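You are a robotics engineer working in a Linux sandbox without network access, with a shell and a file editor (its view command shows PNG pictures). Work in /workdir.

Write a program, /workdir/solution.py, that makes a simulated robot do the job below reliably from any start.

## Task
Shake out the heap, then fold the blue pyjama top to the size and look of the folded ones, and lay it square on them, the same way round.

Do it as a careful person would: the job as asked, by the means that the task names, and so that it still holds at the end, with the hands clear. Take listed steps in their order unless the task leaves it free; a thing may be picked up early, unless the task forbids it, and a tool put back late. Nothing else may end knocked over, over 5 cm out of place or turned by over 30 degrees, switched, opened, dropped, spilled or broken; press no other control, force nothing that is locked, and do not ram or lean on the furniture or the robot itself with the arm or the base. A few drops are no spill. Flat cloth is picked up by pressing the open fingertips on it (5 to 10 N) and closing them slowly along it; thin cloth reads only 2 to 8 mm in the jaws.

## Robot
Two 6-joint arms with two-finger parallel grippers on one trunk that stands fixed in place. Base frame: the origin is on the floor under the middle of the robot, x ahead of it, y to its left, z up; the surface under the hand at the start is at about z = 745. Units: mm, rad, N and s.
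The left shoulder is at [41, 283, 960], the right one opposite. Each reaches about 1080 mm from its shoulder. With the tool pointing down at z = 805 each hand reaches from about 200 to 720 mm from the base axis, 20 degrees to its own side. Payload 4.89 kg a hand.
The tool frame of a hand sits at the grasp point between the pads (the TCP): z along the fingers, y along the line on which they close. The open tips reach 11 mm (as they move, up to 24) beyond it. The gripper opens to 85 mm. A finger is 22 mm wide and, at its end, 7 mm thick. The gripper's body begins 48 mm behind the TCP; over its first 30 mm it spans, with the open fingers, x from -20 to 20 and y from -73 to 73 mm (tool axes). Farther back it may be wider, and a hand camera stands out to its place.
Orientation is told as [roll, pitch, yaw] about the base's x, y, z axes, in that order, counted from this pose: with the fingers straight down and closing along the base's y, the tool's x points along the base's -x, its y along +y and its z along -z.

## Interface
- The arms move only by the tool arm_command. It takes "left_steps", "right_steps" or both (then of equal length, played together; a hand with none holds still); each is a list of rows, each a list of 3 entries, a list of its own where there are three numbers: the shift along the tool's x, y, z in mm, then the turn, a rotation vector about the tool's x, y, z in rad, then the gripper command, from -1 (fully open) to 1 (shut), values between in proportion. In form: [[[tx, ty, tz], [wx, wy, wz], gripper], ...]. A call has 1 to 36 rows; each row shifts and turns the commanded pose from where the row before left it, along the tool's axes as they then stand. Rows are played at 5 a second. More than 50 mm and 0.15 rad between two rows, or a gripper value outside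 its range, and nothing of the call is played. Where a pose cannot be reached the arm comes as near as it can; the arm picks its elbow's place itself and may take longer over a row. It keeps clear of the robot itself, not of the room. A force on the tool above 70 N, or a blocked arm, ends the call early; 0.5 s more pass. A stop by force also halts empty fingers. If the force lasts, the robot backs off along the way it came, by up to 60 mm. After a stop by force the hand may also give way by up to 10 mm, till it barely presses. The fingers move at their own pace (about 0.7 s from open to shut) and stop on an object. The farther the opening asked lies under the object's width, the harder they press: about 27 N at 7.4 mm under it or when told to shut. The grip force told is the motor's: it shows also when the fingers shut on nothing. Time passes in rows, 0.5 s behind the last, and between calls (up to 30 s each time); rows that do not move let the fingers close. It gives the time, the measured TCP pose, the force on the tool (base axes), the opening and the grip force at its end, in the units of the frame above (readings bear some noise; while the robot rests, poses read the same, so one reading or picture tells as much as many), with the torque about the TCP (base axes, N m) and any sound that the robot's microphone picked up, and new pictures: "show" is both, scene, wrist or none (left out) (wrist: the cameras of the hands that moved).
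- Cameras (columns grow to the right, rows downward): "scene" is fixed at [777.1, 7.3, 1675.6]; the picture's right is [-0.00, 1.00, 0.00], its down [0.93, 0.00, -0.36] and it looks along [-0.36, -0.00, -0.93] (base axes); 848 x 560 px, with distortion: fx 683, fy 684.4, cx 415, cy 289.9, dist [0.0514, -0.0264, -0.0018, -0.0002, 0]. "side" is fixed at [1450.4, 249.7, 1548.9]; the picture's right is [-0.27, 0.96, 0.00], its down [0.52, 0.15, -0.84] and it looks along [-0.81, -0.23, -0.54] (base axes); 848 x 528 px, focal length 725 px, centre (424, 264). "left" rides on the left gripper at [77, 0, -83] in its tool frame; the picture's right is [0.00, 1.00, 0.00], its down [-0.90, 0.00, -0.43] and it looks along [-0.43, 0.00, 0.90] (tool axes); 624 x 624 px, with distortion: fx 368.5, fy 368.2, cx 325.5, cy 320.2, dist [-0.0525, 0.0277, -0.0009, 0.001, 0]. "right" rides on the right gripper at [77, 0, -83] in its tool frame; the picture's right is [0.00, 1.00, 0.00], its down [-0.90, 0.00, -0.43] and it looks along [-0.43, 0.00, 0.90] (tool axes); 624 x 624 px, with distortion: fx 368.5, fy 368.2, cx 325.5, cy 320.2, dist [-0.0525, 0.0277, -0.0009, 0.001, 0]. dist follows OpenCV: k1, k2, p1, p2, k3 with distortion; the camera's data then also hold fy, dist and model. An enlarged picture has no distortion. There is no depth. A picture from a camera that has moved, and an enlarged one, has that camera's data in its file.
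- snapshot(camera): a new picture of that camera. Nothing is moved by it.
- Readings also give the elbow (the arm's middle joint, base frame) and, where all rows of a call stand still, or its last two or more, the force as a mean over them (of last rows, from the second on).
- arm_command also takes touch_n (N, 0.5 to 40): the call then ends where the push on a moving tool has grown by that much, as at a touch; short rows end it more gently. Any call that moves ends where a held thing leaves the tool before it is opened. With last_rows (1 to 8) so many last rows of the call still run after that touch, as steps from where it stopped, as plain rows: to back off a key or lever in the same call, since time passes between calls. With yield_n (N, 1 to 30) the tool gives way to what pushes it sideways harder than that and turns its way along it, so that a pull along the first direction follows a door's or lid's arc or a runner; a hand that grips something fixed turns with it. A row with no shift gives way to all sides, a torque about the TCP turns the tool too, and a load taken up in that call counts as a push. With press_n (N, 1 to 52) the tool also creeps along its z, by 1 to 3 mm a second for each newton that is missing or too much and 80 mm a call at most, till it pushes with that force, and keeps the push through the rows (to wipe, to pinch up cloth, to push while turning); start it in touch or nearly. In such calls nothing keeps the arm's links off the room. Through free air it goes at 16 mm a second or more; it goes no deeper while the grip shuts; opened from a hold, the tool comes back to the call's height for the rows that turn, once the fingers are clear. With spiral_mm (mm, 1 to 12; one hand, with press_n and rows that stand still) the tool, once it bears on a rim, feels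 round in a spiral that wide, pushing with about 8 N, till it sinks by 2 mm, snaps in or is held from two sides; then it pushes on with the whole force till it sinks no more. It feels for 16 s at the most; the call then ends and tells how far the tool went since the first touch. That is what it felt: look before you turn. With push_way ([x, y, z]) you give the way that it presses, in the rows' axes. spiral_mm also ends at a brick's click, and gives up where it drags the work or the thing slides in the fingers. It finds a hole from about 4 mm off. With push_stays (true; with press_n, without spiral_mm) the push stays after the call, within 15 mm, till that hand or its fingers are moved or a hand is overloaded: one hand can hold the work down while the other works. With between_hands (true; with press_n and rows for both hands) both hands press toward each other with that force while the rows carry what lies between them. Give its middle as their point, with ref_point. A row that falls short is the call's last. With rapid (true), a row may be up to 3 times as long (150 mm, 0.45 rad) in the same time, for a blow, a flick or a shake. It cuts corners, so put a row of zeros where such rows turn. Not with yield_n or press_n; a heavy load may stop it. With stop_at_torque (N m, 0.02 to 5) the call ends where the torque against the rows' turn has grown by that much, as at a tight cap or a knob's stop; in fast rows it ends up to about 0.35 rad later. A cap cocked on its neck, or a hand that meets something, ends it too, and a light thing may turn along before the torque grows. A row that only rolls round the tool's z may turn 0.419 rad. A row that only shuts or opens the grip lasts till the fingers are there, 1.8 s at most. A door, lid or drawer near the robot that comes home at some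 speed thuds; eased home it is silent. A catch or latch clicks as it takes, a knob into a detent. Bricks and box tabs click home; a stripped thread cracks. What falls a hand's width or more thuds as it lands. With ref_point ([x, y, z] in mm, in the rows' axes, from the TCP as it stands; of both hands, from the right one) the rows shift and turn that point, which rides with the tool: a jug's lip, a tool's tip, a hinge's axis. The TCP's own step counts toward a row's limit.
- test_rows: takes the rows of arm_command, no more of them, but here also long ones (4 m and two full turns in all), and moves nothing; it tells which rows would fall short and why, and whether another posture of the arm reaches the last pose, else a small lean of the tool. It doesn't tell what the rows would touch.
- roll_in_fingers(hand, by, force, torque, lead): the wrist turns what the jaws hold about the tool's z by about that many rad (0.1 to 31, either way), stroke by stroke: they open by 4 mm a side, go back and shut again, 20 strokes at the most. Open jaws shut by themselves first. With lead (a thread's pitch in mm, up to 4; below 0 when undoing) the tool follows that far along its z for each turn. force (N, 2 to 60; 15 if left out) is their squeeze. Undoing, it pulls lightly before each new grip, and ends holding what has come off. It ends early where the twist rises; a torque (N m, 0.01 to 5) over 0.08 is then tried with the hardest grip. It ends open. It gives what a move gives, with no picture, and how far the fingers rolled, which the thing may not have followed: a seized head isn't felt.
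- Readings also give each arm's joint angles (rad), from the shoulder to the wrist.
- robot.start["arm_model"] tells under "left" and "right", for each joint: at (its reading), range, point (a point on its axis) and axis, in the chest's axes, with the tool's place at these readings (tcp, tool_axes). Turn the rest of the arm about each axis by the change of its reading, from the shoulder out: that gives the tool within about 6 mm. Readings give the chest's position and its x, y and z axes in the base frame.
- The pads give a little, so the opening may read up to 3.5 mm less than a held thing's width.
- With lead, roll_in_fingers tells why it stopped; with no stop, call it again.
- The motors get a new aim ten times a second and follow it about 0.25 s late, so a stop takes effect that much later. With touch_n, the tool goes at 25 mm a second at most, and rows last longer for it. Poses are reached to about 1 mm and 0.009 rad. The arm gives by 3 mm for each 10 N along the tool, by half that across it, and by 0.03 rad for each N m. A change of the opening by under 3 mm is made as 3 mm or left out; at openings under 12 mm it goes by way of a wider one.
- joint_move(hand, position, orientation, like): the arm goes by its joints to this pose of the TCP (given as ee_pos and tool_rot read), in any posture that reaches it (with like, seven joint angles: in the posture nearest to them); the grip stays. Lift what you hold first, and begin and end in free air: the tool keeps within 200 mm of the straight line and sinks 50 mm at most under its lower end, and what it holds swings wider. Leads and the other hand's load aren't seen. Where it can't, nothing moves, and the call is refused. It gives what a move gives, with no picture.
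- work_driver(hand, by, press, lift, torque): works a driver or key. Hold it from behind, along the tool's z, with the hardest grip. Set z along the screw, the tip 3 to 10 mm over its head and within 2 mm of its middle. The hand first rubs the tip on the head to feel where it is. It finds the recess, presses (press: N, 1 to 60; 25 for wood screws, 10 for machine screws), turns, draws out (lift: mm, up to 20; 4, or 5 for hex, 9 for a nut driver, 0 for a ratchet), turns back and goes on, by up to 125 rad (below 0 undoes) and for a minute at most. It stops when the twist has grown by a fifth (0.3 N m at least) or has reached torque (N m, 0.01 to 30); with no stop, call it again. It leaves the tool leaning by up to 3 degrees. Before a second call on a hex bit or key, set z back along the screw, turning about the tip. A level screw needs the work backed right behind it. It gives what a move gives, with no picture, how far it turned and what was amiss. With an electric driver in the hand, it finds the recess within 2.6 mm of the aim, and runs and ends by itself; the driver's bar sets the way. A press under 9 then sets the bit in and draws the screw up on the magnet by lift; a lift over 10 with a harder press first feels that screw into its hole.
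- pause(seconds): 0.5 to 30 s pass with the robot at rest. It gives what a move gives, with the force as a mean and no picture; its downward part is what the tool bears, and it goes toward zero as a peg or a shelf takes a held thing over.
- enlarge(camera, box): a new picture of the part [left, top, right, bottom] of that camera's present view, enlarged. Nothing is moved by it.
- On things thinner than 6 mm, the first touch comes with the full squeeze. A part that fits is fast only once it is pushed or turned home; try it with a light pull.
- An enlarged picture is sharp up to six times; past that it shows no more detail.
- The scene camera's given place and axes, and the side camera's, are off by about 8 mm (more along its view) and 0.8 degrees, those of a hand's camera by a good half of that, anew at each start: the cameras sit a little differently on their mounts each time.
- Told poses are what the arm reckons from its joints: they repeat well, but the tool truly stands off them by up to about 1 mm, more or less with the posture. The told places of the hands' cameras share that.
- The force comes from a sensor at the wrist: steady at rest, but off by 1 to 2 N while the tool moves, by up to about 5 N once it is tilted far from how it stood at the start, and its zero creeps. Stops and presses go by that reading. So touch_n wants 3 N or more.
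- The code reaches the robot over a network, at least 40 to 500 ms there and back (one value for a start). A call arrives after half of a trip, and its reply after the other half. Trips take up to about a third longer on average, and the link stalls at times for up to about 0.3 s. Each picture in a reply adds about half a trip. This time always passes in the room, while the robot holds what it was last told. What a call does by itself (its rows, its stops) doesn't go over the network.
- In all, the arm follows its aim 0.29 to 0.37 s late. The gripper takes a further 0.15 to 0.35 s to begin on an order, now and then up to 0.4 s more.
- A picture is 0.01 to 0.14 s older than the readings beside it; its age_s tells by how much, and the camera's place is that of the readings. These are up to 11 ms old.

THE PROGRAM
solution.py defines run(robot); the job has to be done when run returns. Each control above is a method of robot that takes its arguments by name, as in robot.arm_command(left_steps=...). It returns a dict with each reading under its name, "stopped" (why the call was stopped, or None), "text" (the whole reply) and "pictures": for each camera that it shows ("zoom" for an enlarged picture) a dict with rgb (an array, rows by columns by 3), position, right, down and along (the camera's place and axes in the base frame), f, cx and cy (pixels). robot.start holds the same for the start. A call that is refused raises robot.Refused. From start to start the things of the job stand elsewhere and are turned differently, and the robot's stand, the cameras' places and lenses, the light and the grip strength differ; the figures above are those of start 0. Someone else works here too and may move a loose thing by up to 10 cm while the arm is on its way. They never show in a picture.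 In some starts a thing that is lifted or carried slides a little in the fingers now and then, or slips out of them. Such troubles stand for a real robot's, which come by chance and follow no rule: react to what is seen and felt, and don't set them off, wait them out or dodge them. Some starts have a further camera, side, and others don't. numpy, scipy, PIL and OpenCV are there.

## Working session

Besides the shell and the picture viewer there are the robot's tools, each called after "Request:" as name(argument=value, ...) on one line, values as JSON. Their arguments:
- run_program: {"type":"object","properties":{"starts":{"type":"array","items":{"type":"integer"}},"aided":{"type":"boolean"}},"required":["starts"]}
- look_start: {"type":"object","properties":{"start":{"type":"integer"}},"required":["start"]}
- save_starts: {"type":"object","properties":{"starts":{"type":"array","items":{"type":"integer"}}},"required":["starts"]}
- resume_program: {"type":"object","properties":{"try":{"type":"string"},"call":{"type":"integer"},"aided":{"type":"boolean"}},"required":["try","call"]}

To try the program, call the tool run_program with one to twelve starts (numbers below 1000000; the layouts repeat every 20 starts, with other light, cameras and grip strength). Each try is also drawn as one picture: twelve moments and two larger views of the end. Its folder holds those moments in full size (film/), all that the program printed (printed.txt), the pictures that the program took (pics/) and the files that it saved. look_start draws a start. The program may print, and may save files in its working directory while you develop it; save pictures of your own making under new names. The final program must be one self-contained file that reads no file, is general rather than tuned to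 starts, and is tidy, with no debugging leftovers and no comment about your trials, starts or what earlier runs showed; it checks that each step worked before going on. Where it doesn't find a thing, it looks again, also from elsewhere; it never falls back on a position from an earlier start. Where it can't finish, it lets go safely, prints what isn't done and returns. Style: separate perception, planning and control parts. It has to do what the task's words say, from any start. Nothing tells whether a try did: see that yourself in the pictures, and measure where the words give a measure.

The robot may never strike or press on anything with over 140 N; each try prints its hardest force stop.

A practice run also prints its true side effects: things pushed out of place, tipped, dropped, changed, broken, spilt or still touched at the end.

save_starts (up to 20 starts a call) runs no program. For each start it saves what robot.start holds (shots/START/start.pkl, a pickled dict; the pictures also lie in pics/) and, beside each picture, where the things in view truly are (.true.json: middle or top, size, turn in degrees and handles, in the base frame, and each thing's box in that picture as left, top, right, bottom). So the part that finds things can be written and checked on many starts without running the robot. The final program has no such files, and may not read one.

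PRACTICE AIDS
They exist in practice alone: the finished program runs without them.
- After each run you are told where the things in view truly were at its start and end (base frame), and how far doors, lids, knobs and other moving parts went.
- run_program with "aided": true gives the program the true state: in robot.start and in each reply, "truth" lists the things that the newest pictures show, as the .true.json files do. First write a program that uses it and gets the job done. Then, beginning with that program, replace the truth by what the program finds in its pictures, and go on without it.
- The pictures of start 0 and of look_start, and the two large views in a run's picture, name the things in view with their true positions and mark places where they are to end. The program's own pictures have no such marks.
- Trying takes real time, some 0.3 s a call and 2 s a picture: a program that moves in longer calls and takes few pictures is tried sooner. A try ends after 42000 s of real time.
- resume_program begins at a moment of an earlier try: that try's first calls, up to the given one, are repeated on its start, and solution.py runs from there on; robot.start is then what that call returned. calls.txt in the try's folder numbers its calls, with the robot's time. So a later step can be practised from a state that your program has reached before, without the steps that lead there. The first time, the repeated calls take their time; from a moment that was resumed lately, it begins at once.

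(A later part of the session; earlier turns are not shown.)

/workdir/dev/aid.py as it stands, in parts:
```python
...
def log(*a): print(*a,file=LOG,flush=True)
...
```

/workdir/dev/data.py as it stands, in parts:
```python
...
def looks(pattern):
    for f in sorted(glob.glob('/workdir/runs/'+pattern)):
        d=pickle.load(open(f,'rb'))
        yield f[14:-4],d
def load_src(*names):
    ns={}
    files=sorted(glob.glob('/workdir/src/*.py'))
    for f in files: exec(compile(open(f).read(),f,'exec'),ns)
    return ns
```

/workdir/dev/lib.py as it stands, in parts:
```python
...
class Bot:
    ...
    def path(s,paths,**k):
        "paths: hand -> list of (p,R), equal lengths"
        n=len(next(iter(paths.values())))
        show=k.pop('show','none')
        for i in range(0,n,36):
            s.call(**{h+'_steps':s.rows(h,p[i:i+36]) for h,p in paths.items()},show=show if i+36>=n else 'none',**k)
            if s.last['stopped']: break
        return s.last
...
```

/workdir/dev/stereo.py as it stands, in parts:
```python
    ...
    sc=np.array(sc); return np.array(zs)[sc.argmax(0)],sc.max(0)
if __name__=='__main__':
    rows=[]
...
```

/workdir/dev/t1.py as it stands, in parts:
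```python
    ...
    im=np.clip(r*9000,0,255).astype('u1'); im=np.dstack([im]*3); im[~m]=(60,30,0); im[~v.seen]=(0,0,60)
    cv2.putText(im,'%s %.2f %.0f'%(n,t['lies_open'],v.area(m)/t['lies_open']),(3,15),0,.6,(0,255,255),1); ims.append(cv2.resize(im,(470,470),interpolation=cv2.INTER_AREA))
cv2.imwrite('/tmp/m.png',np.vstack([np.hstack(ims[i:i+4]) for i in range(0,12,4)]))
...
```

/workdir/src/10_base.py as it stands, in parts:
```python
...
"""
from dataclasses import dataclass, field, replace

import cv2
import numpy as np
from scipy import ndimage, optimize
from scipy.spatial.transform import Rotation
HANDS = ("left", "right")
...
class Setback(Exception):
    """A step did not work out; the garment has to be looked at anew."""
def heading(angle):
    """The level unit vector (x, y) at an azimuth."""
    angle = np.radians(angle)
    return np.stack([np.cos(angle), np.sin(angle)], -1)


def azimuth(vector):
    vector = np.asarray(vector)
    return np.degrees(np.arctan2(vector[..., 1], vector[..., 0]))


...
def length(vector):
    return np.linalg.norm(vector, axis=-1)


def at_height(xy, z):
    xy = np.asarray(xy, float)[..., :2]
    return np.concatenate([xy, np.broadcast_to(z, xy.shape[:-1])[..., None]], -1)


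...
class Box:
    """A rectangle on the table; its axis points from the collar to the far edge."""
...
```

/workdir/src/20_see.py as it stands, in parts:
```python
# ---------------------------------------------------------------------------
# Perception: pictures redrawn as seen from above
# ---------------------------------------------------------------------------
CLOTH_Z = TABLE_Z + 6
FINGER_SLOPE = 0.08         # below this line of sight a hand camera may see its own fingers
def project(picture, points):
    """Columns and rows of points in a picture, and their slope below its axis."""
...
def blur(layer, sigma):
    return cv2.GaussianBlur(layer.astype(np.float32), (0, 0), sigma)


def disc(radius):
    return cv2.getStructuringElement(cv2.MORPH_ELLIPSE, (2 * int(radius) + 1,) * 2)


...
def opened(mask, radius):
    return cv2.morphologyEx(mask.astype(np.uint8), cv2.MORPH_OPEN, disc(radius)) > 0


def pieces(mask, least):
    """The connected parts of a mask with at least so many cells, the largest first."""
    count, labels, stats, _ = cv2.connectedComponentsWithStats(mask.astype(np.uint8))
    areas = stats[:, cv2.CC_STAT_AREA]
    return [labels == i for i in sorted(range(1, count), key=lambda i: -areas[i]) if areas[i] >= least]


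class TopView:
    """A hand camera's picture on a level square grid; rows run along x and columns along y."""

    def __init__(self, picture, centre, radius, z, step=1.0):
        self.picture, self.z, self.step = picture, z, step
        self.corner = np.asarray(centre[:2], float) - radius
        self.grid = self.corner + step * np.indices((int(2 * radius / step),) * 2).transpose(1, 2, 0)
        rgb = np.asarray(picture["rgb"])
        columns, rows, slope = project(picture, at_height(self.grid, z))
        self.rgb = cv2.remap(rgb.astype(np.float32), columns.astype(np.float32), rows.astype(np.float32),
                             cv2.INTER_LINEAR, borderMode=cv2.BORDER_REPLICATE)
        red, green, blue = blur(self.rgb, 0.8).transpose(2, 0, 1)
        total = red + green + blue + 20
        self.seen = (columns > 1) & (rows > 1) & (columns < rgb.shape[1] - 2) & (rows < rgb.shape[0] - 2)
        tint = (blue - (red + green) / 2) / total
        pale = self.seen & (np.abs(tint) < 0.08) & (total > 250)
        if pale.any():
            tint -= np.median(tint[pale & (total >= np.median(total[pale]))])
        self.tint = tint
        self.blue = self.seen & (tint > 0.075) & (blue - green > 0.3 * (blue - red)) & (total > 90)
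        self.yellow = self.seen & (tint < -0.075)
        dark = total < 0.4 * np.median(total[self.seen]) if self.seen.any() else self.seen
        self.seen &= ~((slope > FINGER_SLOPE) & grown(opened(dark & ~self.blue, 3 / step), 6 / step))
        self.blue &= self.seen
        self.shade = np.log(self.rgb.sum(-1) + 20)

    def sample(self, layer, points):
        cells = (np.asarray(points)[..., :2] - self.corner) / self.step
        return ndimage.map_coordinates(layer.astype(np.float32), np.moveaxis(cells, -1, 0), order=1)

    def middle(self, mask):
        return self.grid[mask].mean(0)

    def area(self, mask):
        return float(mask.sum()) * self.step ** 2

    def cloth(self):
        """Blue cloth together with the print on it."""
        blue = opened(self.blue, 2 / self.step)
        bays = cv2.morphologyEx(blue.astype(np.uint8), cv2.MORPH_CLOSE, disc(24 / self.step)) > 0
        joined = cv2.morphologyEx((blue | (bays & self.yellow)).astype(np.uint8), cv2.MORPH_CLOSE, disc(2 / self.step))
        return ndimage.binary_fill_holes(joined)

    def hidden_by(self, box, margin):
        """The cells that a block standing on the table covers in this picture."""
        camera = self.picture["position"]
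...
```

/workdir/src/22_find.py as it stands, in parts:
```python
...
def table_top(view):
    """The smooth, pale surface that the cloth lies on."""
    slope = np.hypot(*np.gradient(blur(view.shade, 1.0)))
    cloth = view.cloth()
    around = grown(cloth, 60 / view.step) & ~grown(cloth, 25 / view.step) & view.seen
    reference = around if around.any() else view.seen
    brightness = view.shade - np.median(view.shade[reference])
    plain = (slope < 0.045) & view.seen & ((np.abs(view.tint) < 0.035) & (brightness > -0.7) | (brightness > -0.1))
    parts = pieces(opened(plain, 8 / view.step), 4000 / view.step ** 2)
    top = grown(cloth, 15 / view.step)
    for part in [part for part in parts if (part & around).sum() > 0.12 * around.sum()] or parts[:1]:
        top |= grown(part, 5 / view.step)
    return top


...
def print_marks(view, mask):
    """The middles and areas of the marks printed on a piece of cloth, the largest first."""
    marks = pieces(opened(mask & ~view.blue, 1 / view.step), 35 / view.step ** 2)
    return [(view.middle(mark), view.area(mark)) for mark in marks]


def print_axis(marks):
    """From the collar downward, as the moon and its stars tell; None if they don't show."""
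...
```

View /tmp/m.png

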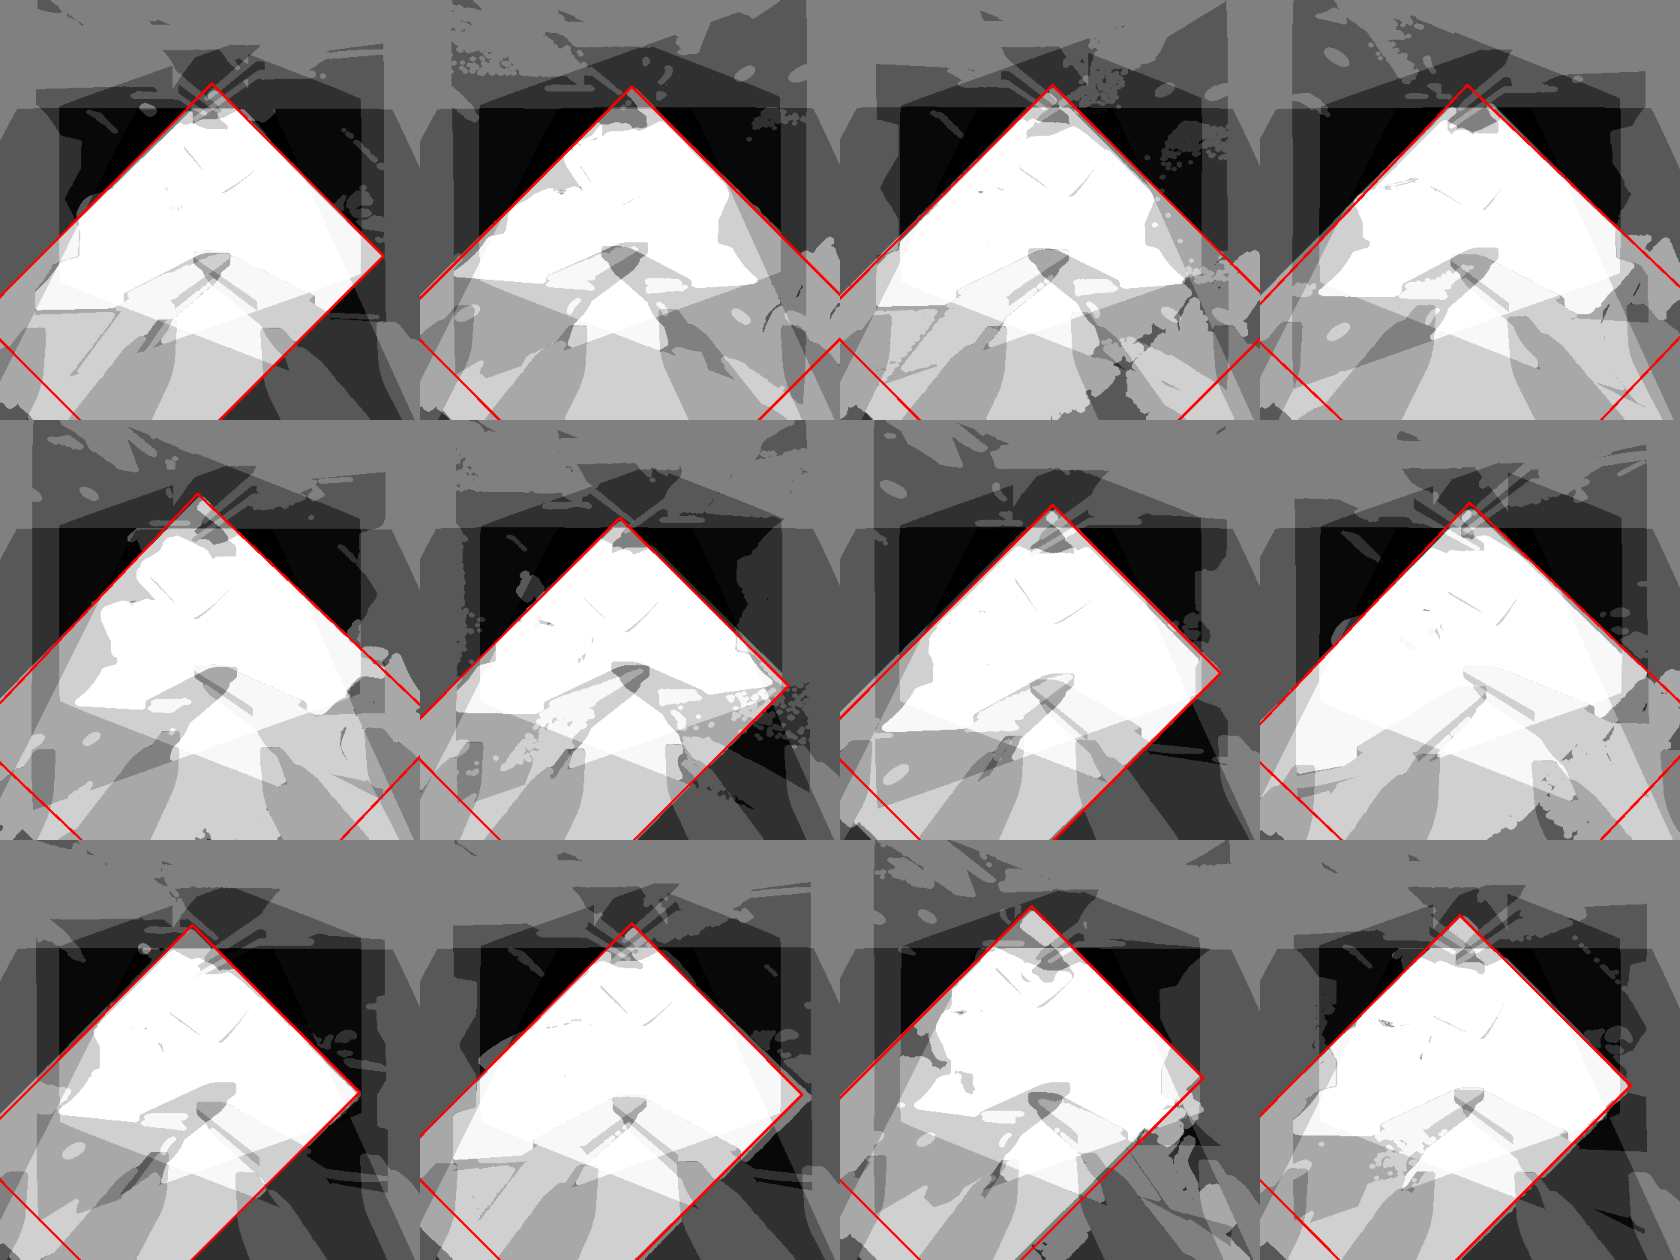

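```bash
cd /workdir; cat runs/009_start16/printed.txt | tail -5; python3 - <<'E'
s=open('/workdir/src/20_see.py').read()
a=s.index('class TopView:'); b=s.index('    def sample(self')
s=s[:a]+'''class TopView:
    """A hand camera's picture on a level square grid; rows run along x and columns along y."""

    def __init__(self, picture, centre, radius, z, step=1.0):
        self.picture, self.z, self.step = picture, z, step
        self.corner = np.asarray(centre[:2], float) - radius
        self.grid = self.corner + step * np.indices((int(2 * radius / step),) * 2).transpose(1, 2, 0)
        rgb = np.asarray(picture["rgb"], np.float32)
        columns, rows, slope = project(picture, at_height(self.grid, z))
        self.pixels = columns.astype(np.float32), rows.astype(np.float32)
        self.seen = ((columns > 1) & (rows > 1) & (columns < rgb.shape[1] - 2) & (rows < rgb.shape[0] - 2)
                     & (slope < FINGER_SLOPE))
        self.shade = self.redraw(np.log(rgb.sum(-1) + 20))
        red, green, blue = self.redraw(blur(rgb, 0.8)).transpose(2, 0, 1)
        total = red + green + blue + 20
        self.tint = (blue - (red + green) / 2) / total
        pale = self.seen & (np.abs(self.tint) < 0.08)
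        if pale.any():
            self.tint -= np.median(self.tint[pale & (total >= np.median(total[pale]))])
        self.blue = self.seen & (self.tint > 0.075) & (blue - green > 0.3 * (blue - red)) & (total > 70)
        self.yellow = self.seen & (self.tint < -0.075)

    def redraw(self, layer):
        return cv2.remap(layer, *self.pixels, cv2.INTER_LINEAR, borderMode=cv2.BORDER_REPLICATE)

    @cached_property
    def curvature(self):
        smooth = blur(self.shade, 1.2)
        return [blur(cv2.Sobel(smooth, -1, *order) / 4, 1.0) for order in ((0, 2), (1, 1), (2, 0))]

    def line_strength(self, points, normals):
        """From 0 to 1: how plainly a thin dark line, square to the normals, runs through the points."""
        xx, xy, yy = (self.sample(layer, points) for layer in self.curvature)
        x, y = normals[..., 0], normals[..., 1]
        across = xx * x * x + 2 * xy * x * y + yy * y * y
        return np.clip((across - np.abs(xx + yy - across) - 0.002) / 0.012, 0, 1)

'''+s[b:]
s=s.replace("layer.astype(np.float32), np.moveaxis","np.asarray(layer, np.float32), np.moveaxis")
open('/workdir/src/20_see.py','w').write(s)
s=open('/workdir/src/10_base.py').read()
s=s.replace("from dataclasses import dataclass, field, replace\n","from dataclasses import dataclass, field, replace\nfrom functools import cached_property\nfrom itertools import combinations\n").replace("ndimage, optimize","ndimage")
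open('/workdir/src/10_base.py','w').write(s)
s=open('/workdir/src/22_find.py').read()
s=s.replace("""    slope = np.hypot(*np.gradient(blur(view.shade, 1.0)))
""","""    shade = np.log(np.asarray(view.picture["rgb"], np.float32) + 8)
    slope = view.redraw(np.hypot(*np.gradient(blur(shade, 1.2), axis=(0, 1))).max(-1))
""").replace("(slope < 0.045)","(slope < 0.028)")
open('/workdir/src/22_find.py','w').write(s)
E
cat > src/24_garment.py <<'E'


# ---------------------------------------------------------------------------
# Perception: the garment
# ---------------------------------------------------------------------------

# The top as it lies flat, front up: down from the collar's points, and across toward the wearer's left.
FLAT_AREA = 152000.0
TOP_EDGE = np.array([(13, 0), (12, 25), (7, 40), (1, 49), (10, 58), (17, 75), (29, 100), (44, 130)], float)
ARMHOLE = np.array([(52, 128), (62, 124), (72, 122), (82, 120), (92, 119), (102, 119), (112, 121)], float)
PRINT = np.array([(135, -28), (134, 18.5), (105, 38.5), (167, 38.5)])      # the moon and its three stars
SHOULDER_SPAN = 230.0
CONTOUR_STEP = 2.0


@dataclass
class Frame:
    """Where the garment lies: a point on its middle line, and the azimuth from the collar downward."""
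    origin: np.ndarray
    axis: float

    def local(self, xy):
        return Box(self.origin, self.axis, 0, 0).local(xy)

    def point(self, along, across):
        return (self.origin + np.multiply.outer(along, heading(self.axis))
                + np.multiply.outer(across, heading(self.axis + 90)))


def mean_frame(frames):
    return Frame(np.mean([frame.origin for frame in frames], axis=0),
                 float(azimuth(sum(heading(frame.axis) for frame in frames))))


@dataclass
class Corner:
    """A part of the outline that sticks out."""
    index: int
    point: np.ndarray           # well inside its tip
    outward: float
    sharpness: float


@dataclass
class Shoulders:
    frame: Frame                # its origin lies midway between the two shoulders' edges
    face_up: bool
    misfit: float


def contour_of(view, mask):
    """Evenly spaced points round a mask, anticlockwise."""
    contours = cv2.findContours(mask.astype(np.uint8), cv2.RETR_EXTERNAL, cv2.CHAIN_APPROX_NONE)[0]
    points = view.corner + view.step * max(contours, key=len)[:, 0, ::-1]
    if cv2.contourArea(points.astype(np.float32), oriented=True) < 0:
        points = points[::-1]
    points = ndimage.gaussian_filter1d(points, 1.5, axis=0, mode="wrap")
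    run = np.r_[0, np.cumsum(length(np.diff(points, axis=0)))]
    return np.stack([np.interp(np.arange(0, run[-1], CONTOUR_STEP), run, values) for values in points.T], -1)


def stitched_edge(views, contour):
    """Where a line of stitches runs a finger's width inside the outline, as at a hem or a cuff."""
    normals = heading(azimuth(ndimage.gaussian_filter1d(contour, 6, axis=0, order=1, mode="wrap")) + 90)[:, None]
    points = contour[:, None] + np.arange(10.0, 20.0)[:, None] * normals
    strength = np.max([view.line_strength(points, normals) for view in views], axis=0)
    return ndimage.uniform_filter1d(strength, 13, axis=0, mode="wrap").max(1) > 0.6


def find_corners(view, mask, contour, radius=44.0):
    cells = view.grid[::3, ::3][mask[::3, ::3]]
    fill = cv2.filter2D(mask.astype(np.float32), -1, disc(radius) / disc(radius).sum(), borderType=cv2.BORDER_CONSTANT)
    fill = view.sample(fill, contour)
    corners = []
    for index in np.flatnonzero((fill == ndimage.minimum_filter1d(fill, 35, mode="wrap")) & (fill < 0.43)):
        tip = contour[index]
        near = cells[length(cells - tip) < 1.6 * radius]
        outward = azimuth(tip - near.mean(0))
        cap = near[((near - tip) @ heading(outward) > -30) & (length(near - tip) < radius)]
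        corners.append(Corner(int(index), cap.mean(0), float(outward), 0.5 - float(fill[index])))
    return corners


def find_print(view, mask):
    """The frame at the collar that the moon and stars give, or None if they don't lie smooth and whole."""
    marks = print_marks(view, mask)
    axis = print_axis(marks)
    if axis is None:
        return None
    points = np.array([point for point, _ in marks])
    frame = Frame(points[0] - Frame(np.zeros(2), axis).point(*PRINT[0]), axis)
    gaps = length(frame.point(*PRINT.T)[:, None] - points)
    shown = gaps.min(1) < 16
    if shown.sum() < 3:
        return None
    seen, drawn = (p[:, 0] + 1j * p[:, 1] for p in (points[gaps.argmin(1)[shown]], PRINT[shown]))
    turn = np.angle(((seen - seen.mean()) * (drawn - drawn.mean()).conj()).sum())
    origin = seen.mean() - drawn.mean() * np.exp(1j * turn)
    return Frame(np.array([origin.real, origin.imag]), float(np.degrees(turn)))


def shoulder_lines(contour):
    """Stretches of the outline that have the shape of two shoulders and a collar: (misfit, frame)."""
    ahead = contour[(np.arange(len(contour))[:, None] + np.arange(170)) % len(contour)]
    far = length(ahead - contour[:, None]) >= SHOULDER_SPAN
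    found = []
    for stretch, end in zip(ahead[::2], far.argmax(1)[::2]):
        if end:
            frame = Frame((stretch[0] + stretch[end]) / 2, float(azimuth(stretch[end] - stretch[0])) + 90)
            along, across = frame.local(stretch[:end]).T
            drawn = np.interp(np.abs(across), *TOP_EDGE.T[::-1]) - np.interp(SHOULDER_SPAN / 2, *TOP_EDGE.T[::-1])
            found.append((float(np.sqrt(np.mean((along - drawn) ** 2))), frame))
    return sorted((pair for pair in found if pair[0] < 9), key=lambda pair: pair[0])


def find_shoulders(view, mask):
    """The shoulders, if they lie flat with the collar between them and an armhole seam on each side."""
    depth = np.interp(SHOULDER_SPAN / 2, *TOP_EDGE.T[::-1])
    shifts = np.arange(-14.0, 15.0)[:, None]
    best = None
    for misfit, frame in shoulder_lines(contour_of(view, mask))[:40]:
        sideways, downward = heading(frame.axis + 90), heading(frame.axis)
        seams = [view.line_strength(frame.point(ARMHOLE[:, 0] - depth, side * (ARMHOLE[:, 1] + shifts)), sideways)
                 for side in (1, -1)]
        seams = [ndimage.maximum_filter1d(seam, 5, axis=0).mean(1).max() for seam in seams]
        collar = view.line_strength(frame.point(np.arange(20.0, 42.0)[:, None] - depth, np.arange(-24, 25, 6.0)), downward)
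        collar = ndimage.maximum_filter1d(collar, 5, axis=0).mean(1).max()
        chest = view.sample(mask, frame.point(np.arange(20, 141, 20.0)[:, None], np.arange(-110, 111, 20.0))).mean()
        misfit += 5 * (2 - sum(seams)) + 4 * (1 - collar) + 40 * (1 - chest)
        if misfit < 11 and (best is None or misfit < best[0]):
            best = misfit, frame
    if best is None:
        return None
    misfit, frame = best
    chest = frame.point(np.arange(50, 161, 2.0)[:, None], np.arange(-70, 51, 2.0))
    return Shoulders(frame, view.sample(mask & ~view.blue, chest).mean() > 0.04, misfit)


class Garment:
    """The loose top as both hand cameras see it beside the pile."""

    def __init__(self, pictures, centre, pile):
        self.views = [TopView(picture, centre, 340, CLOTH_Z) for picture in pictures]
        self.unknown = [~view.seen | view.hidden_by(pile, 9) for view in self.views]
        self.masks = [(pieces(opened(view.cloth() & ~unknown, 3), 1) or [np.zeros_like(unknown)])[0]
                      for view, unknown in zip(self.views, self.unknown)]
        either = self.masks[0] | self.masks[1]
        parts = pieces(either & (self.masks[0] | self.unknown[0]) & (self.masks[1] | self.unknown[1]), 2500)
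        if not parts:
            raise Setback("the top isn't where it was expected")
        self.mask = parts[0]
        view = self.views[0]
        self.centre, self.openness = view.middle(self.mask), view.area(self.mask) / FLAT_AREA
        self.contour = contour_of(view, self.mask)
        self.stitched = stitched_edge(self.views, self.contour)
        self.corners = find_corners(view, self.mask, self.contour)

    def shoulders(self):
        found = [find_shoulders(view, mask) for view, mask in zip(self.views, self.masks) if mask.any()]
        found = sorted((one for one in found if one), key=lambda one: one.misfit)
        if not found:
            return None
        agreeing = [one.frame for one in found if length(one.frame.origin - found[0].frame.origin) < 25]
        return replace(found[0], frame=mean_frame(agreeing))

    def edge_between(self, first, second):
        """Of the shorter way round between two corners: how straight it is, and its stitched length."""
        count = len(self.contour)
        start, steps = min(((a.index, (b.index - a.index) % count) for a, b in ((first, second), (second, first))),
                           key=lambda way: way[1])
        stretch = (start + np.arange(steps + 1)) % count
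        chord = length(self.contour[first.index] - self.contour[second.index])
        return chord / (CONTOUR_STEP * steps), CONTOUR_STEP * self.stitched[stretch].sum()
E
cat > dev/t4.py <<'E'
import sys,cv2,numpy as np,json,time
sys.path.insert(0,'dev'); from data import *
globals().update(load_src())
def pile_for(n):
    k=int(n.split('start')[1].split('/')[0])%20
    tr=json.load(open(f'/workdir/shots/{k}/pics/000_scene.true.json'))['things']; x=max([t for t in tr if 'yaw' in t],key=lambda t:t['centre'][2])
    return Box(np.array(x['centre'][:2]),x['yaw']-90,229,189,786.)
def draw(g,title,sh=None,size=470):
    v=g.views[1]; im=np.ascontiguousarray(v.redraw(np.asarray(v.picture['rgb']))[:,:,::-1]); px=lambda p:tuple(((np.asarray(p)[:2]-v.corner)/v.step)[::-1].astype(int).tolist())
    for p,s in zip(g.contour,g.stitched): cv2.circle(im,px(p),2 if s else 0,(0,255,0) if s else (255,255,255),-1)
    for c in g.corners: cv2.circle(im,px(c.point),5,(0,0,255),-1); cv2.line(im,px(c.point),px(c.point+30*heading(c.outward)),(0,0,255),2); cv2.putText(im,'%.2f'%c.sharpness,px(c.point+45*heading(c.outward)),0,.6,(0,0,255),2)
    if sh:
        cv2.line(im,px(sh.frame.point(0,-115)),px(sh.frame.point(0,115)),(255,0,255),2); cv2.line(im,px(sh.frame.origin),px(sh.frame.point(200,0)),(255,0,255),2); title+=' up%d %.1f'%(sh.face_up,sh.misfit)
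    cv2.putText(im,title,(3,22),0,.8,(0,0,0),4); cv2.putText(im,title,(3,22),0,.8,(0,255,255),2); return cv2.resize(im,(size,size),interpolation=cv2.INTER_AREA)
def sheet(ims,cols=4):
    while len(ims)%cols: ims.append(ims[0]*0)
    cv2.imwrite('/tmp/m.png',np.vstack([np.hstack(ims[i:i+cols]) for i in range(0,len(ims),cols)]))
if __name__=='__main__':
  ims=[]
  for pat in sys.argv[1:]:
    for n,d in looks(pat):
        t=blue(d['truth']); pics=d.get('zoom') or d['pictures']; t0=time.time()
        g=Garment([pics[h] for h in HANDS],np.array(t['centre'][:2]),pile_for(n)); t1=time.time(); sh=g.shoulders(); t2=time.time()
        per=[find_shoulders(v,m) for v,m in zip(g.views,g.masks)]
        print(n,round(g.openness,2),t['lies_open'],[p and round(p.misfit,1) for p in per],sh and sh.frame.local(np.array(t['neck'])).round(),round(t1-t0,2),round(t2-t1,2))
        ims.append(draw(g,n[4:],sh,376))
  sheet(ims,5)
E
python3 dev/t4.py '009_*/[abd]_[sh][lea][eml]*.pkl' '007_start[26]2/flat.pkl'  '007_start0/flat.pkl'
```

```text
SETBACK a move ended early: stopped in row 11 (left hand): the force on the tool passed its limit at 70 N (the readings are from after the stop); the commanded pose is now the measured one
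009_start0/a_sleeves 0.59 0.61 [None, None] None 0.34 0.04
009_start0/b_hem 0.81 0.83 [np.float64(2.5), np.float64(2.1)] [-21.  -5.] 0.24 0.08
009_start0/d_half 0.46 0.47 [None, None] None 0.21 0.03
009_start10/a_sleeves 0.65 0.69 [None, None] None 0.2 0.03
009_start10/b_hem 0.86 0.91 [np.float64(1.7), np.float64(2.3)] [-26.   8.] 0.2 0.08
009_start10/d_half 0.47 0.5 [np.float64(4.1), np.float64(2.8)] [-24.   6.] 0.2 0.06
009_start16/a_sleeves 0.59 0.61 [None, None] None 0.19 0.03
009_start16/b_hem 0.84 0.89 [np.float64(8.1), None] [-32.  13.] 0.19 0.06
009_start2/a_sleeves 0.65 0.69 [None, None] None 0.19 0.03
009_start2/b_hem 0.84 0.9 [np.float64(2.4), np.float64(3.6)] [-29.   2.] 0.2 0.08
009_start2/d_half 0.4 0.43 [np.float64(9.2), np.float64(4.9)] [-18.   3.] 0.28 0.07
009_start7/a_sleeves 0.57 0.59 [None, None] None 0.27 0.03
009_start7/b_hem 0.79 0.79 [np.float64(4.9), np.float64(4.7)] [-21. -11.] 0.2 0.07
009_start7/d_half 0.49 0.49 [None, None] None 0.19 0.03
009_start8/a_sleeves 0.43 0.45 [None, np.float64(10.7)] [107.  33.] 0.19 0.05
009_start8/b_hem 0.57 0.59 [np.float64(9.7), np.float64(8.2)] [-24.  14.] 0.2 0.05
009_start8/d_half 0.4 0.41 [np.float64(8.8), np.float64(5.1)] [-17.   6.] 0.19 0.05
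007_start22/flat 0.67 0.71 [None, None] None 0.24 0.04
007_start62/flat 0.7 0.73 [None, None] None 0.24 0.03
007_start0/flat 0.34 0.78 [None, None] None 0.19 0.05
```

```bash
cd /workdir; ls; ls src dev; wc -l src/*.py dev/*.py; cat src/10_base.py src/20_see.py src/22_find.py
```

```text
dev
pics
runs
shots
solution.py
src
start0
dev:
aid.py
cal.py
data.py
e1.py
e2.py
e3.py
e4.py
e5.py
e6.py
fake.py
geo.py
lib.py
mk.sh
mont.py
s9.py
stereo.py
t1.py
t2.py
t3.py
t4.py
view.py

src:
10_base.py
20_see.py
22_find.py
24_garment.py
30_motion.py
40_plan.py
50_control.py
55_cloth.py
   69 src/10_base.py
  107 src/20_see.py
  125 src/22_find.py
  173 src/24_garment.py
  195 src/30_motion.py
  182 src/40_plan.py
  106 src/50_control.py
   59 src/55_cloth.py
   46 dev/aid.py
   20 dev/cal.py
   11 dev/data.py
   15 dev/e1.py
    8 dev/e2.py
   68 dev/e3.py
  106 dev/e4.py
    4 dev/e5.py
   62 dev/e6.py
   44 dev/fake.py
   16 dev/geo.py
  210 dev/lib.py
   15 dev/mont.py
    9 dev/s9.py
   26 dev/stereo.py
   14 dev/t1.py
   12 dev/t2.py
   17 dev/t3.py
   27 dev/t4.py
   12 dev/view.py
 1758 total
"""Shake out a pyjama top, fold it and lay it on the pile of folded ones.

Lengths are in mm and angles in degrees, in the robot's base frame.
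"""
from dataclasses import dataclass, field, replace
from functools import cached_property
from itertools import combinations

import cv2
import numpy as np
from scipy import ndimage
from scipy.spatial.transform import Rotation

HANDS = ("left", "right")
SIDE = {"left": 1, "right": -1}
OTHER = {"left": "right", "right": "left"}
UP = np.array([0.0, 0.0, 1.0])
TABLE_Z = 745.0


class Setback(Exception):
    """A step did not work out; the garment has to be looked at anew."""


def heading(angle):
    """The level unit vector (x, y) at an azimuth."""
    angle = np.radians(angle)
    return np.stack([np.cos(angle), np.sin(angle)], -1)


def azimuth(vector):
    vector = np.asarray(vector)
    return np.degrees(np.arctan2(vector[..., 1], vector[..., 0]))


def wrap(angle, period=360.0):
    return (angle + period / 2) % period - period / 2


def length(vector):
    return np.linalg.norm(vector, axis=-1)


def at_height(xy, z):
    xy = np.asarray(xy, float)[..., :2]
    return np.concatenate([xy, np.broadcast_to(z, xy.shape[:-1])[..., None]], -1)


@dataclass
class Box:
    """A rectangle on the table; its axis points from the collar to the far edge."""
    centre: np.ndarray
    axis: float
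    length: float
    width: float
    top: float = TABLE_Z

    def local(self, xy):
        offset = np.asarray(xy)[..., :2] - self.centre
        return np.stack([offset @ heading(self.axis), offset @ heading(self.axis + 90)], -1)

    def point(self, along, across):
        return self.centre + along * heading(self.axis) + across * heading(self.axis + 90)

    def distance(self, xy):
        """Distance from the outline, below zero inside."""
        excess = np.abs(self.local(xy)) - [self.length / 2, self.width / 2]
        return length(np.maximum(excess, 0)) + np.minimum(excess.max(-1), 0)



# ---------------------------------------------------------------------------
# Perception: pictures redrawn as seen from above
# ---------------------------------------------------------------------------

CLOTH_Z = TABLE_Z + 6
FINGER_SLOPE = 0.08         # below this line of sight a hand camera may see its own fingers


def project(picture, points):
    """Columns and rows of points in a picture, and their slope below its axis."""
    offset = np.asarray(points, float) - picture["position"]
    depth = np.maximum(offset @ picture["along"], 1e-3)
    x, y = (np.clip(offset @ picture[axis] / depth, -1.5, 1.5) for axis in ("right", "down"))
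    k1, k2, p1, p2, k3 = np.zeros(5) if picture.get("dist") is None else picture["dist"]
    r2 = x * x + y * y
    gain = 1 + r2 * (k1 + r2 * (k2 + r2 * k3))
    return (picture["cx"] + picture["f"] * (x * gain + 2 * p1 * x * y + p2 * (r2 + 2 * x * x)),
            picture["cy"] + picture.get("fy", picture["f"]) * (y * gain + p1 * (r2 + 2 * y * y) + 2 * p2 * x * y), y)


def blur(layer, sigma):
    return cv2.GaussianBlur(layer.astype(np.float32), (0, 0), sigma)


def disc(radius):
    return cv2.getStructuringElement(cv2.MORPH_ELLIPSE, (2 * int(radius) + 1,) * 2)


def grown(mask, radius):
    return cv2.dilate(mask.astype(np.uint8), disc(radius)) > 0


def opened(mask, radius):
    return cv2.morphologyEx(mask.astype(np.uint8), cv2.MORPH_OPEN, disc(radius)) > 0


def pieces(mask, least):
    """The connected parts of a mask with at least so many cells, the largest first."""
    count, labels, stats, _ = cv2.connectedComponentsWithStats(mask.astype(np.uint8))
    areas = stats[:, cv2.CC_STAT_AREA]
    return [labels == i for i in sorted(range(1, count), key=lambda i: -areas[i]) if areas[i] >= least]


class TopView:
    """A hand camera's picture on a level square grid; rows run along x and columns along y."""

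    def __init__(self, picture, centre, radius, z, step=1.0):
        self.picture, self.z, self.step = picture, z, step
        self.corner = np.asarray(centre[:2], float) - radius
        self.grid = self.corner + step * np.indices((int(2 * radius / step),) * 2).transpose(1, 2, 0)
        rgb = np.asarray(picture["rgb"], np.float32)
        columns, rows, slope = project(picture, at_height(self.grid, z))
        self.pixels = columns.astype(np.float32), rows.astype(np.float32)
        self.seen = ((columns > 1) & (rows > 1) & (columns < rgb.shape[1] - 2) & (rows < rgb.shape[0] - 2)
                     & (slope < FINGER_SLOPE))
        self.shade = self.redraw(np.log(rgb.sum(-1) + 20))
        red, green, blue = self.redraw(blur(rgb, 0.8)).transpose(2, 0, 1)
        total = red + green + blue + 20
        self.tint = (blue - (red + green) / 2) / total
        pale = self.seen & (np.abs(self.tint) < 0.08)
        if pale.any():
            self.tint -= np.median(self.tint[pale & (total >= np.median(total[pale]))])
        self.blue = self.seen & (self.tint > 0.075) & (blue - green > 0.3 * (blue - red)) & (total > 70)
        self.yellow = self.seen & (self.tint < -0.075)

    def redraw(self, layer):
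        return cv2.remap(layer, *self.pixels, cv2.INTER_LINEAR, borderMode=cv2.BORDER_REPLICATE)

    @cached_property
    def curvature(self):
        smooth = blur(self.shade, 1.2)
        return [blur(cv2.Sobel(smooth, -1, *order) / 4, 1.0) for order in ((0, 2), (1, 1), (2, 0))]

    def line_strength(self, points, normals):
        """From 0 to 1: how plainly a thin dark line, square to the normals, runs through the points."""
        xx, xy, yy = (self.sample(layer, points) for layer in self.curvature)
        x, y = normals[..., 0], normals[..., 1]
        across = xx * x * x + 2 * xy * x * y + yy * y * y
        return np.clip((across - np.abs(xx + yy - across) - 0.002) / 0.012, 0, 1)

    def sample(self, layer, points):
        cells = (np.asarray(points)[..., :2] - self.corner) / self.step
        return ndimage.map_coordinates(np.asarray(layer, np.float32), np.moveaxis(cells, -1, 0), order=1)

    def middle(self, mask):
        return self.grid[mask].mean(0)

    def area(self, mask):
        return float(mask.sum()) * self.step ** 2

    def cloth(self):
        """Blue cloth together with the print on it."""
        blue = opened(self.blue, 2 / self.step)
        bays = cv2.morphologyEx(blue.astype(np.uint8), cv2.MORPH_CLOSE, disc(24 / self.step)) > 0
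        joined = cv2.morphologyEx((blue | (bays & self.yellow)).astype(np.uint8), cv2.MORPH_CLOSE, disc(2 / self.step))
        return ndimage.binary_fill_holes(joined)

    def hidden_by(self, box, margin):
        """The cells that a block standing on the table covers in this picture."""
        camera = self.picture["position"]
        corners = np.array([at_height(box.point(a * (box.length / 2 + margin), b * (box.width / 2 + margin)), z)
                            for a in (-1, 1) for b in (-1, 1) for z in (TABLE_Z, box.top)])
        shadow = camera + (corners - camera) * ((camera[2] - self.z) / (camera[2] - corners[:, 2:]))
        cells = np.round((shadow[:, :2] - self.corner) / self.step).astype(np.int32)[:, ::-1]
        return cv2.fillConvexPoly(np.zeros(self.seen.shape, np.uint8), cv2.convexHull(cells.copy()), 1) > 0


# ---------------------------------------------------------------------------
# Perception: the table and the pile
# ---------------------------------------------------------------------------

ROOM_CENTRE, ROOM_RADIUS = np.array([720.0, 0.0]), 700.0
STACK_HEIGHTS = (12.0, 130.0)


def table_top(view):
    """The smooth, pale surface that the cloth lies on."""
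    shade = np.log(np.asarray(view.picture["rgb"], np.float32) + 8)
    slope = view.redraw(np.hypot(*np.gradient(blur(shade, 1.2), axis=(0, 1))).max(-1))
    cloth = view.cloth()
    around = grown(cloth, 60 / view.step) & ~grown(cloth, 25 / view.step) & view.seen
    reference = around if around.any() else view.seen
    brightness = view.shade - np.median(view.shade[reference])
    plain = (slope < 0.028) & view.seen & ((np.abs(view.tint) < 0.035) & (brightness > -0.7) | (brightness > -0.1))
    parts = pieces(opened(plain, 8 / view.step), 4000 / view.step ** 2)
    top = grown(cloth, 15 / view.step)
    for part in [part for part in parts if (part & around).sum() > 0.12 * around.sum()] or parts[:1]:
        top |= grown(part, 5 / view.step)
    return top


def best_run(values):
    """The slice with the greatest sum."""
    sums = np.r_[0, np.cumsum(values)]
    stop = int(np.argmax(sums - np.minimum.accumulate(sums)))
    return slice(int(np.argmin(sums[:stop + 1])), stop)


def find_table(pictures):
    """The rectangle that takes in the most table top and the least of anything else."""
    views = [TopView(picture, ROOM_CENTRE, ROOM_RADIUS, TABLE_Z, 2.5) for picture in pictures]
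    votes = sum(np.where(table_top(view), 1.0, -1.0) * view.seen for view in views)
    votes = np.clip(votes, -1, 1) - 0.02
    step, best = 6.0, None
    offsets = np.arange(-800, 801, step)
    for axis in np.arange(0, 90, 1.5):
        grid = ROOM_CENTRE + offsets[:, None, None] * heading(axis) + offsets[:, None] * heading(axis + 90)
        turned = views[0].sample(votes, grid)
        rows = columns = slice(len(offsets) // 2 - 30, len(offsets) // 2 + 30)
        for _ in range(3):
            rows = best_run(turned[:, columns].sum(1))
            columns = best_run(turned[rows].sum(0))
        total = turned[rows, columns].sum()
        if total > 0 and (best is None or total > best[0]):
            best = total, Box(grid[rows, columns].mean((0, 1)), axis, step * len(offsets[rows]), step * len(offsets[columns]))


def print_marks(view, mask):
    """The middles and areas of the marks printed on a piece of cloth, the largest first."""
    marks = pieces(opened(mask & ~view.blue, 1 / view.step), 35 / view.step ** 2)
    return [(view.middle(mark), view.area(mark)) for mark in marks]


def print_axis(marks):
    """From the collar downward, as the moon and its stars tell; None if they don't show."""
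    if not marks or marks[0][1] < 1200:
        return None
    stars = [(point, area) for point, area in marks[1:] if length(point - marks[0][0]) < 110]
    if len(stars) < 2:
        return None
    points, areas = map(np.array, zip(*stars))
    return float(azimuth(np.average(points, 0, areas) - marks[0][0])) - 90


def bounding_box(points, axis):
    """The smallest rectangle round the points, turned as near as can be to the axis."""
    angle = cv2.minAreaRect(points.astype(np.float32))[2]
    box = Box(np.zeros(2), axis + wrap(angle - axis, 90), 0, 0)
    low, high = box.local(points).min(0), box.local(points).max(0)
    return Box(box.point(*(low + high) / 2), box.axis, *(high - low))


def sight_blue_things(picture):
    """Blue things in a picture: (middle, area, the moon's place or None)."""
    view = TopView(picture, ROOM_CENTRE, ROOM_RADIUS, TABLE_Z + 30, 2.0)
    things = []
    for part in pieces(opened(view.cloth(), 4), 1500):
        marks = print_marks(view, part)
        points = view.grid[part]
        box = bounding_box(points, 0.0)
        square = view.area(part) > 0.8 * box.length * box.width and 150 < min(box.length, box.width) < 290
        moon = at_height(marks[0][0], view.z) if square and marks and marks[0][1] > 1200 else None
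        things.append((points.mean(0), view.area(part), moon))
    return things


def meeting_point(cameras, points):
    """The place nearest to all lines of sight from the cameras through the points."""
    rays = (points - cameras) / length(points - cameras)[:, None]
    across = np.eye(3) - rays[:, :, None] * rays[:, None]
    return np.linalg.lstsq(across.sum(0), np.einsum("nij,nj->i", across, cameras), rcond=None)[0]


def stack_outline(pictures, centre, z):
    """Views of a stack's top, and the cells that both of them show as its cloth; None if it is cut off."""
    views = [TopView(picture, centre, 280, z) for picture in pictures]
    parts = pieces(opened(views[0].cloth() & views[1].cloth(), 5), 15000)
    if not parts:
        return None
    part = min(parts, key=lambda part: length(views[0].middle(part) - centre))
    if any((grown(part, 3) & ~view.seen).any() for view in views):
        return None
    return views, part


def measure_pile(pictures, centre, top):
    """The pile as a box, or None if it doesn't lie free and whole in the pictures."""
    found = stack_outline(pictures, centre, top)
    if found is None:
        return None
    views, part = found
    axes = [axis for axis in (print_axis(print_marks(view, part)) for view in views) if axis is not None]
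    if not axes:
        return None
    box = bounding_box(views[0].grid[opened(part, 18)], axes[0])
    if abs(wrap(box.axis - axes[0])) > 20 or views[0].area(part) < 0.88 * box.length * box.width:
        return None
    low, high = (limit(box.local(views[0].grid[part]), axis=0) for limit in (np.min, np.max))
    return Box(box.point((low[0] + box.length / 2) / 2, 0), wrap(box.axis), box.length / 2 - low[0], box.width, top)
```

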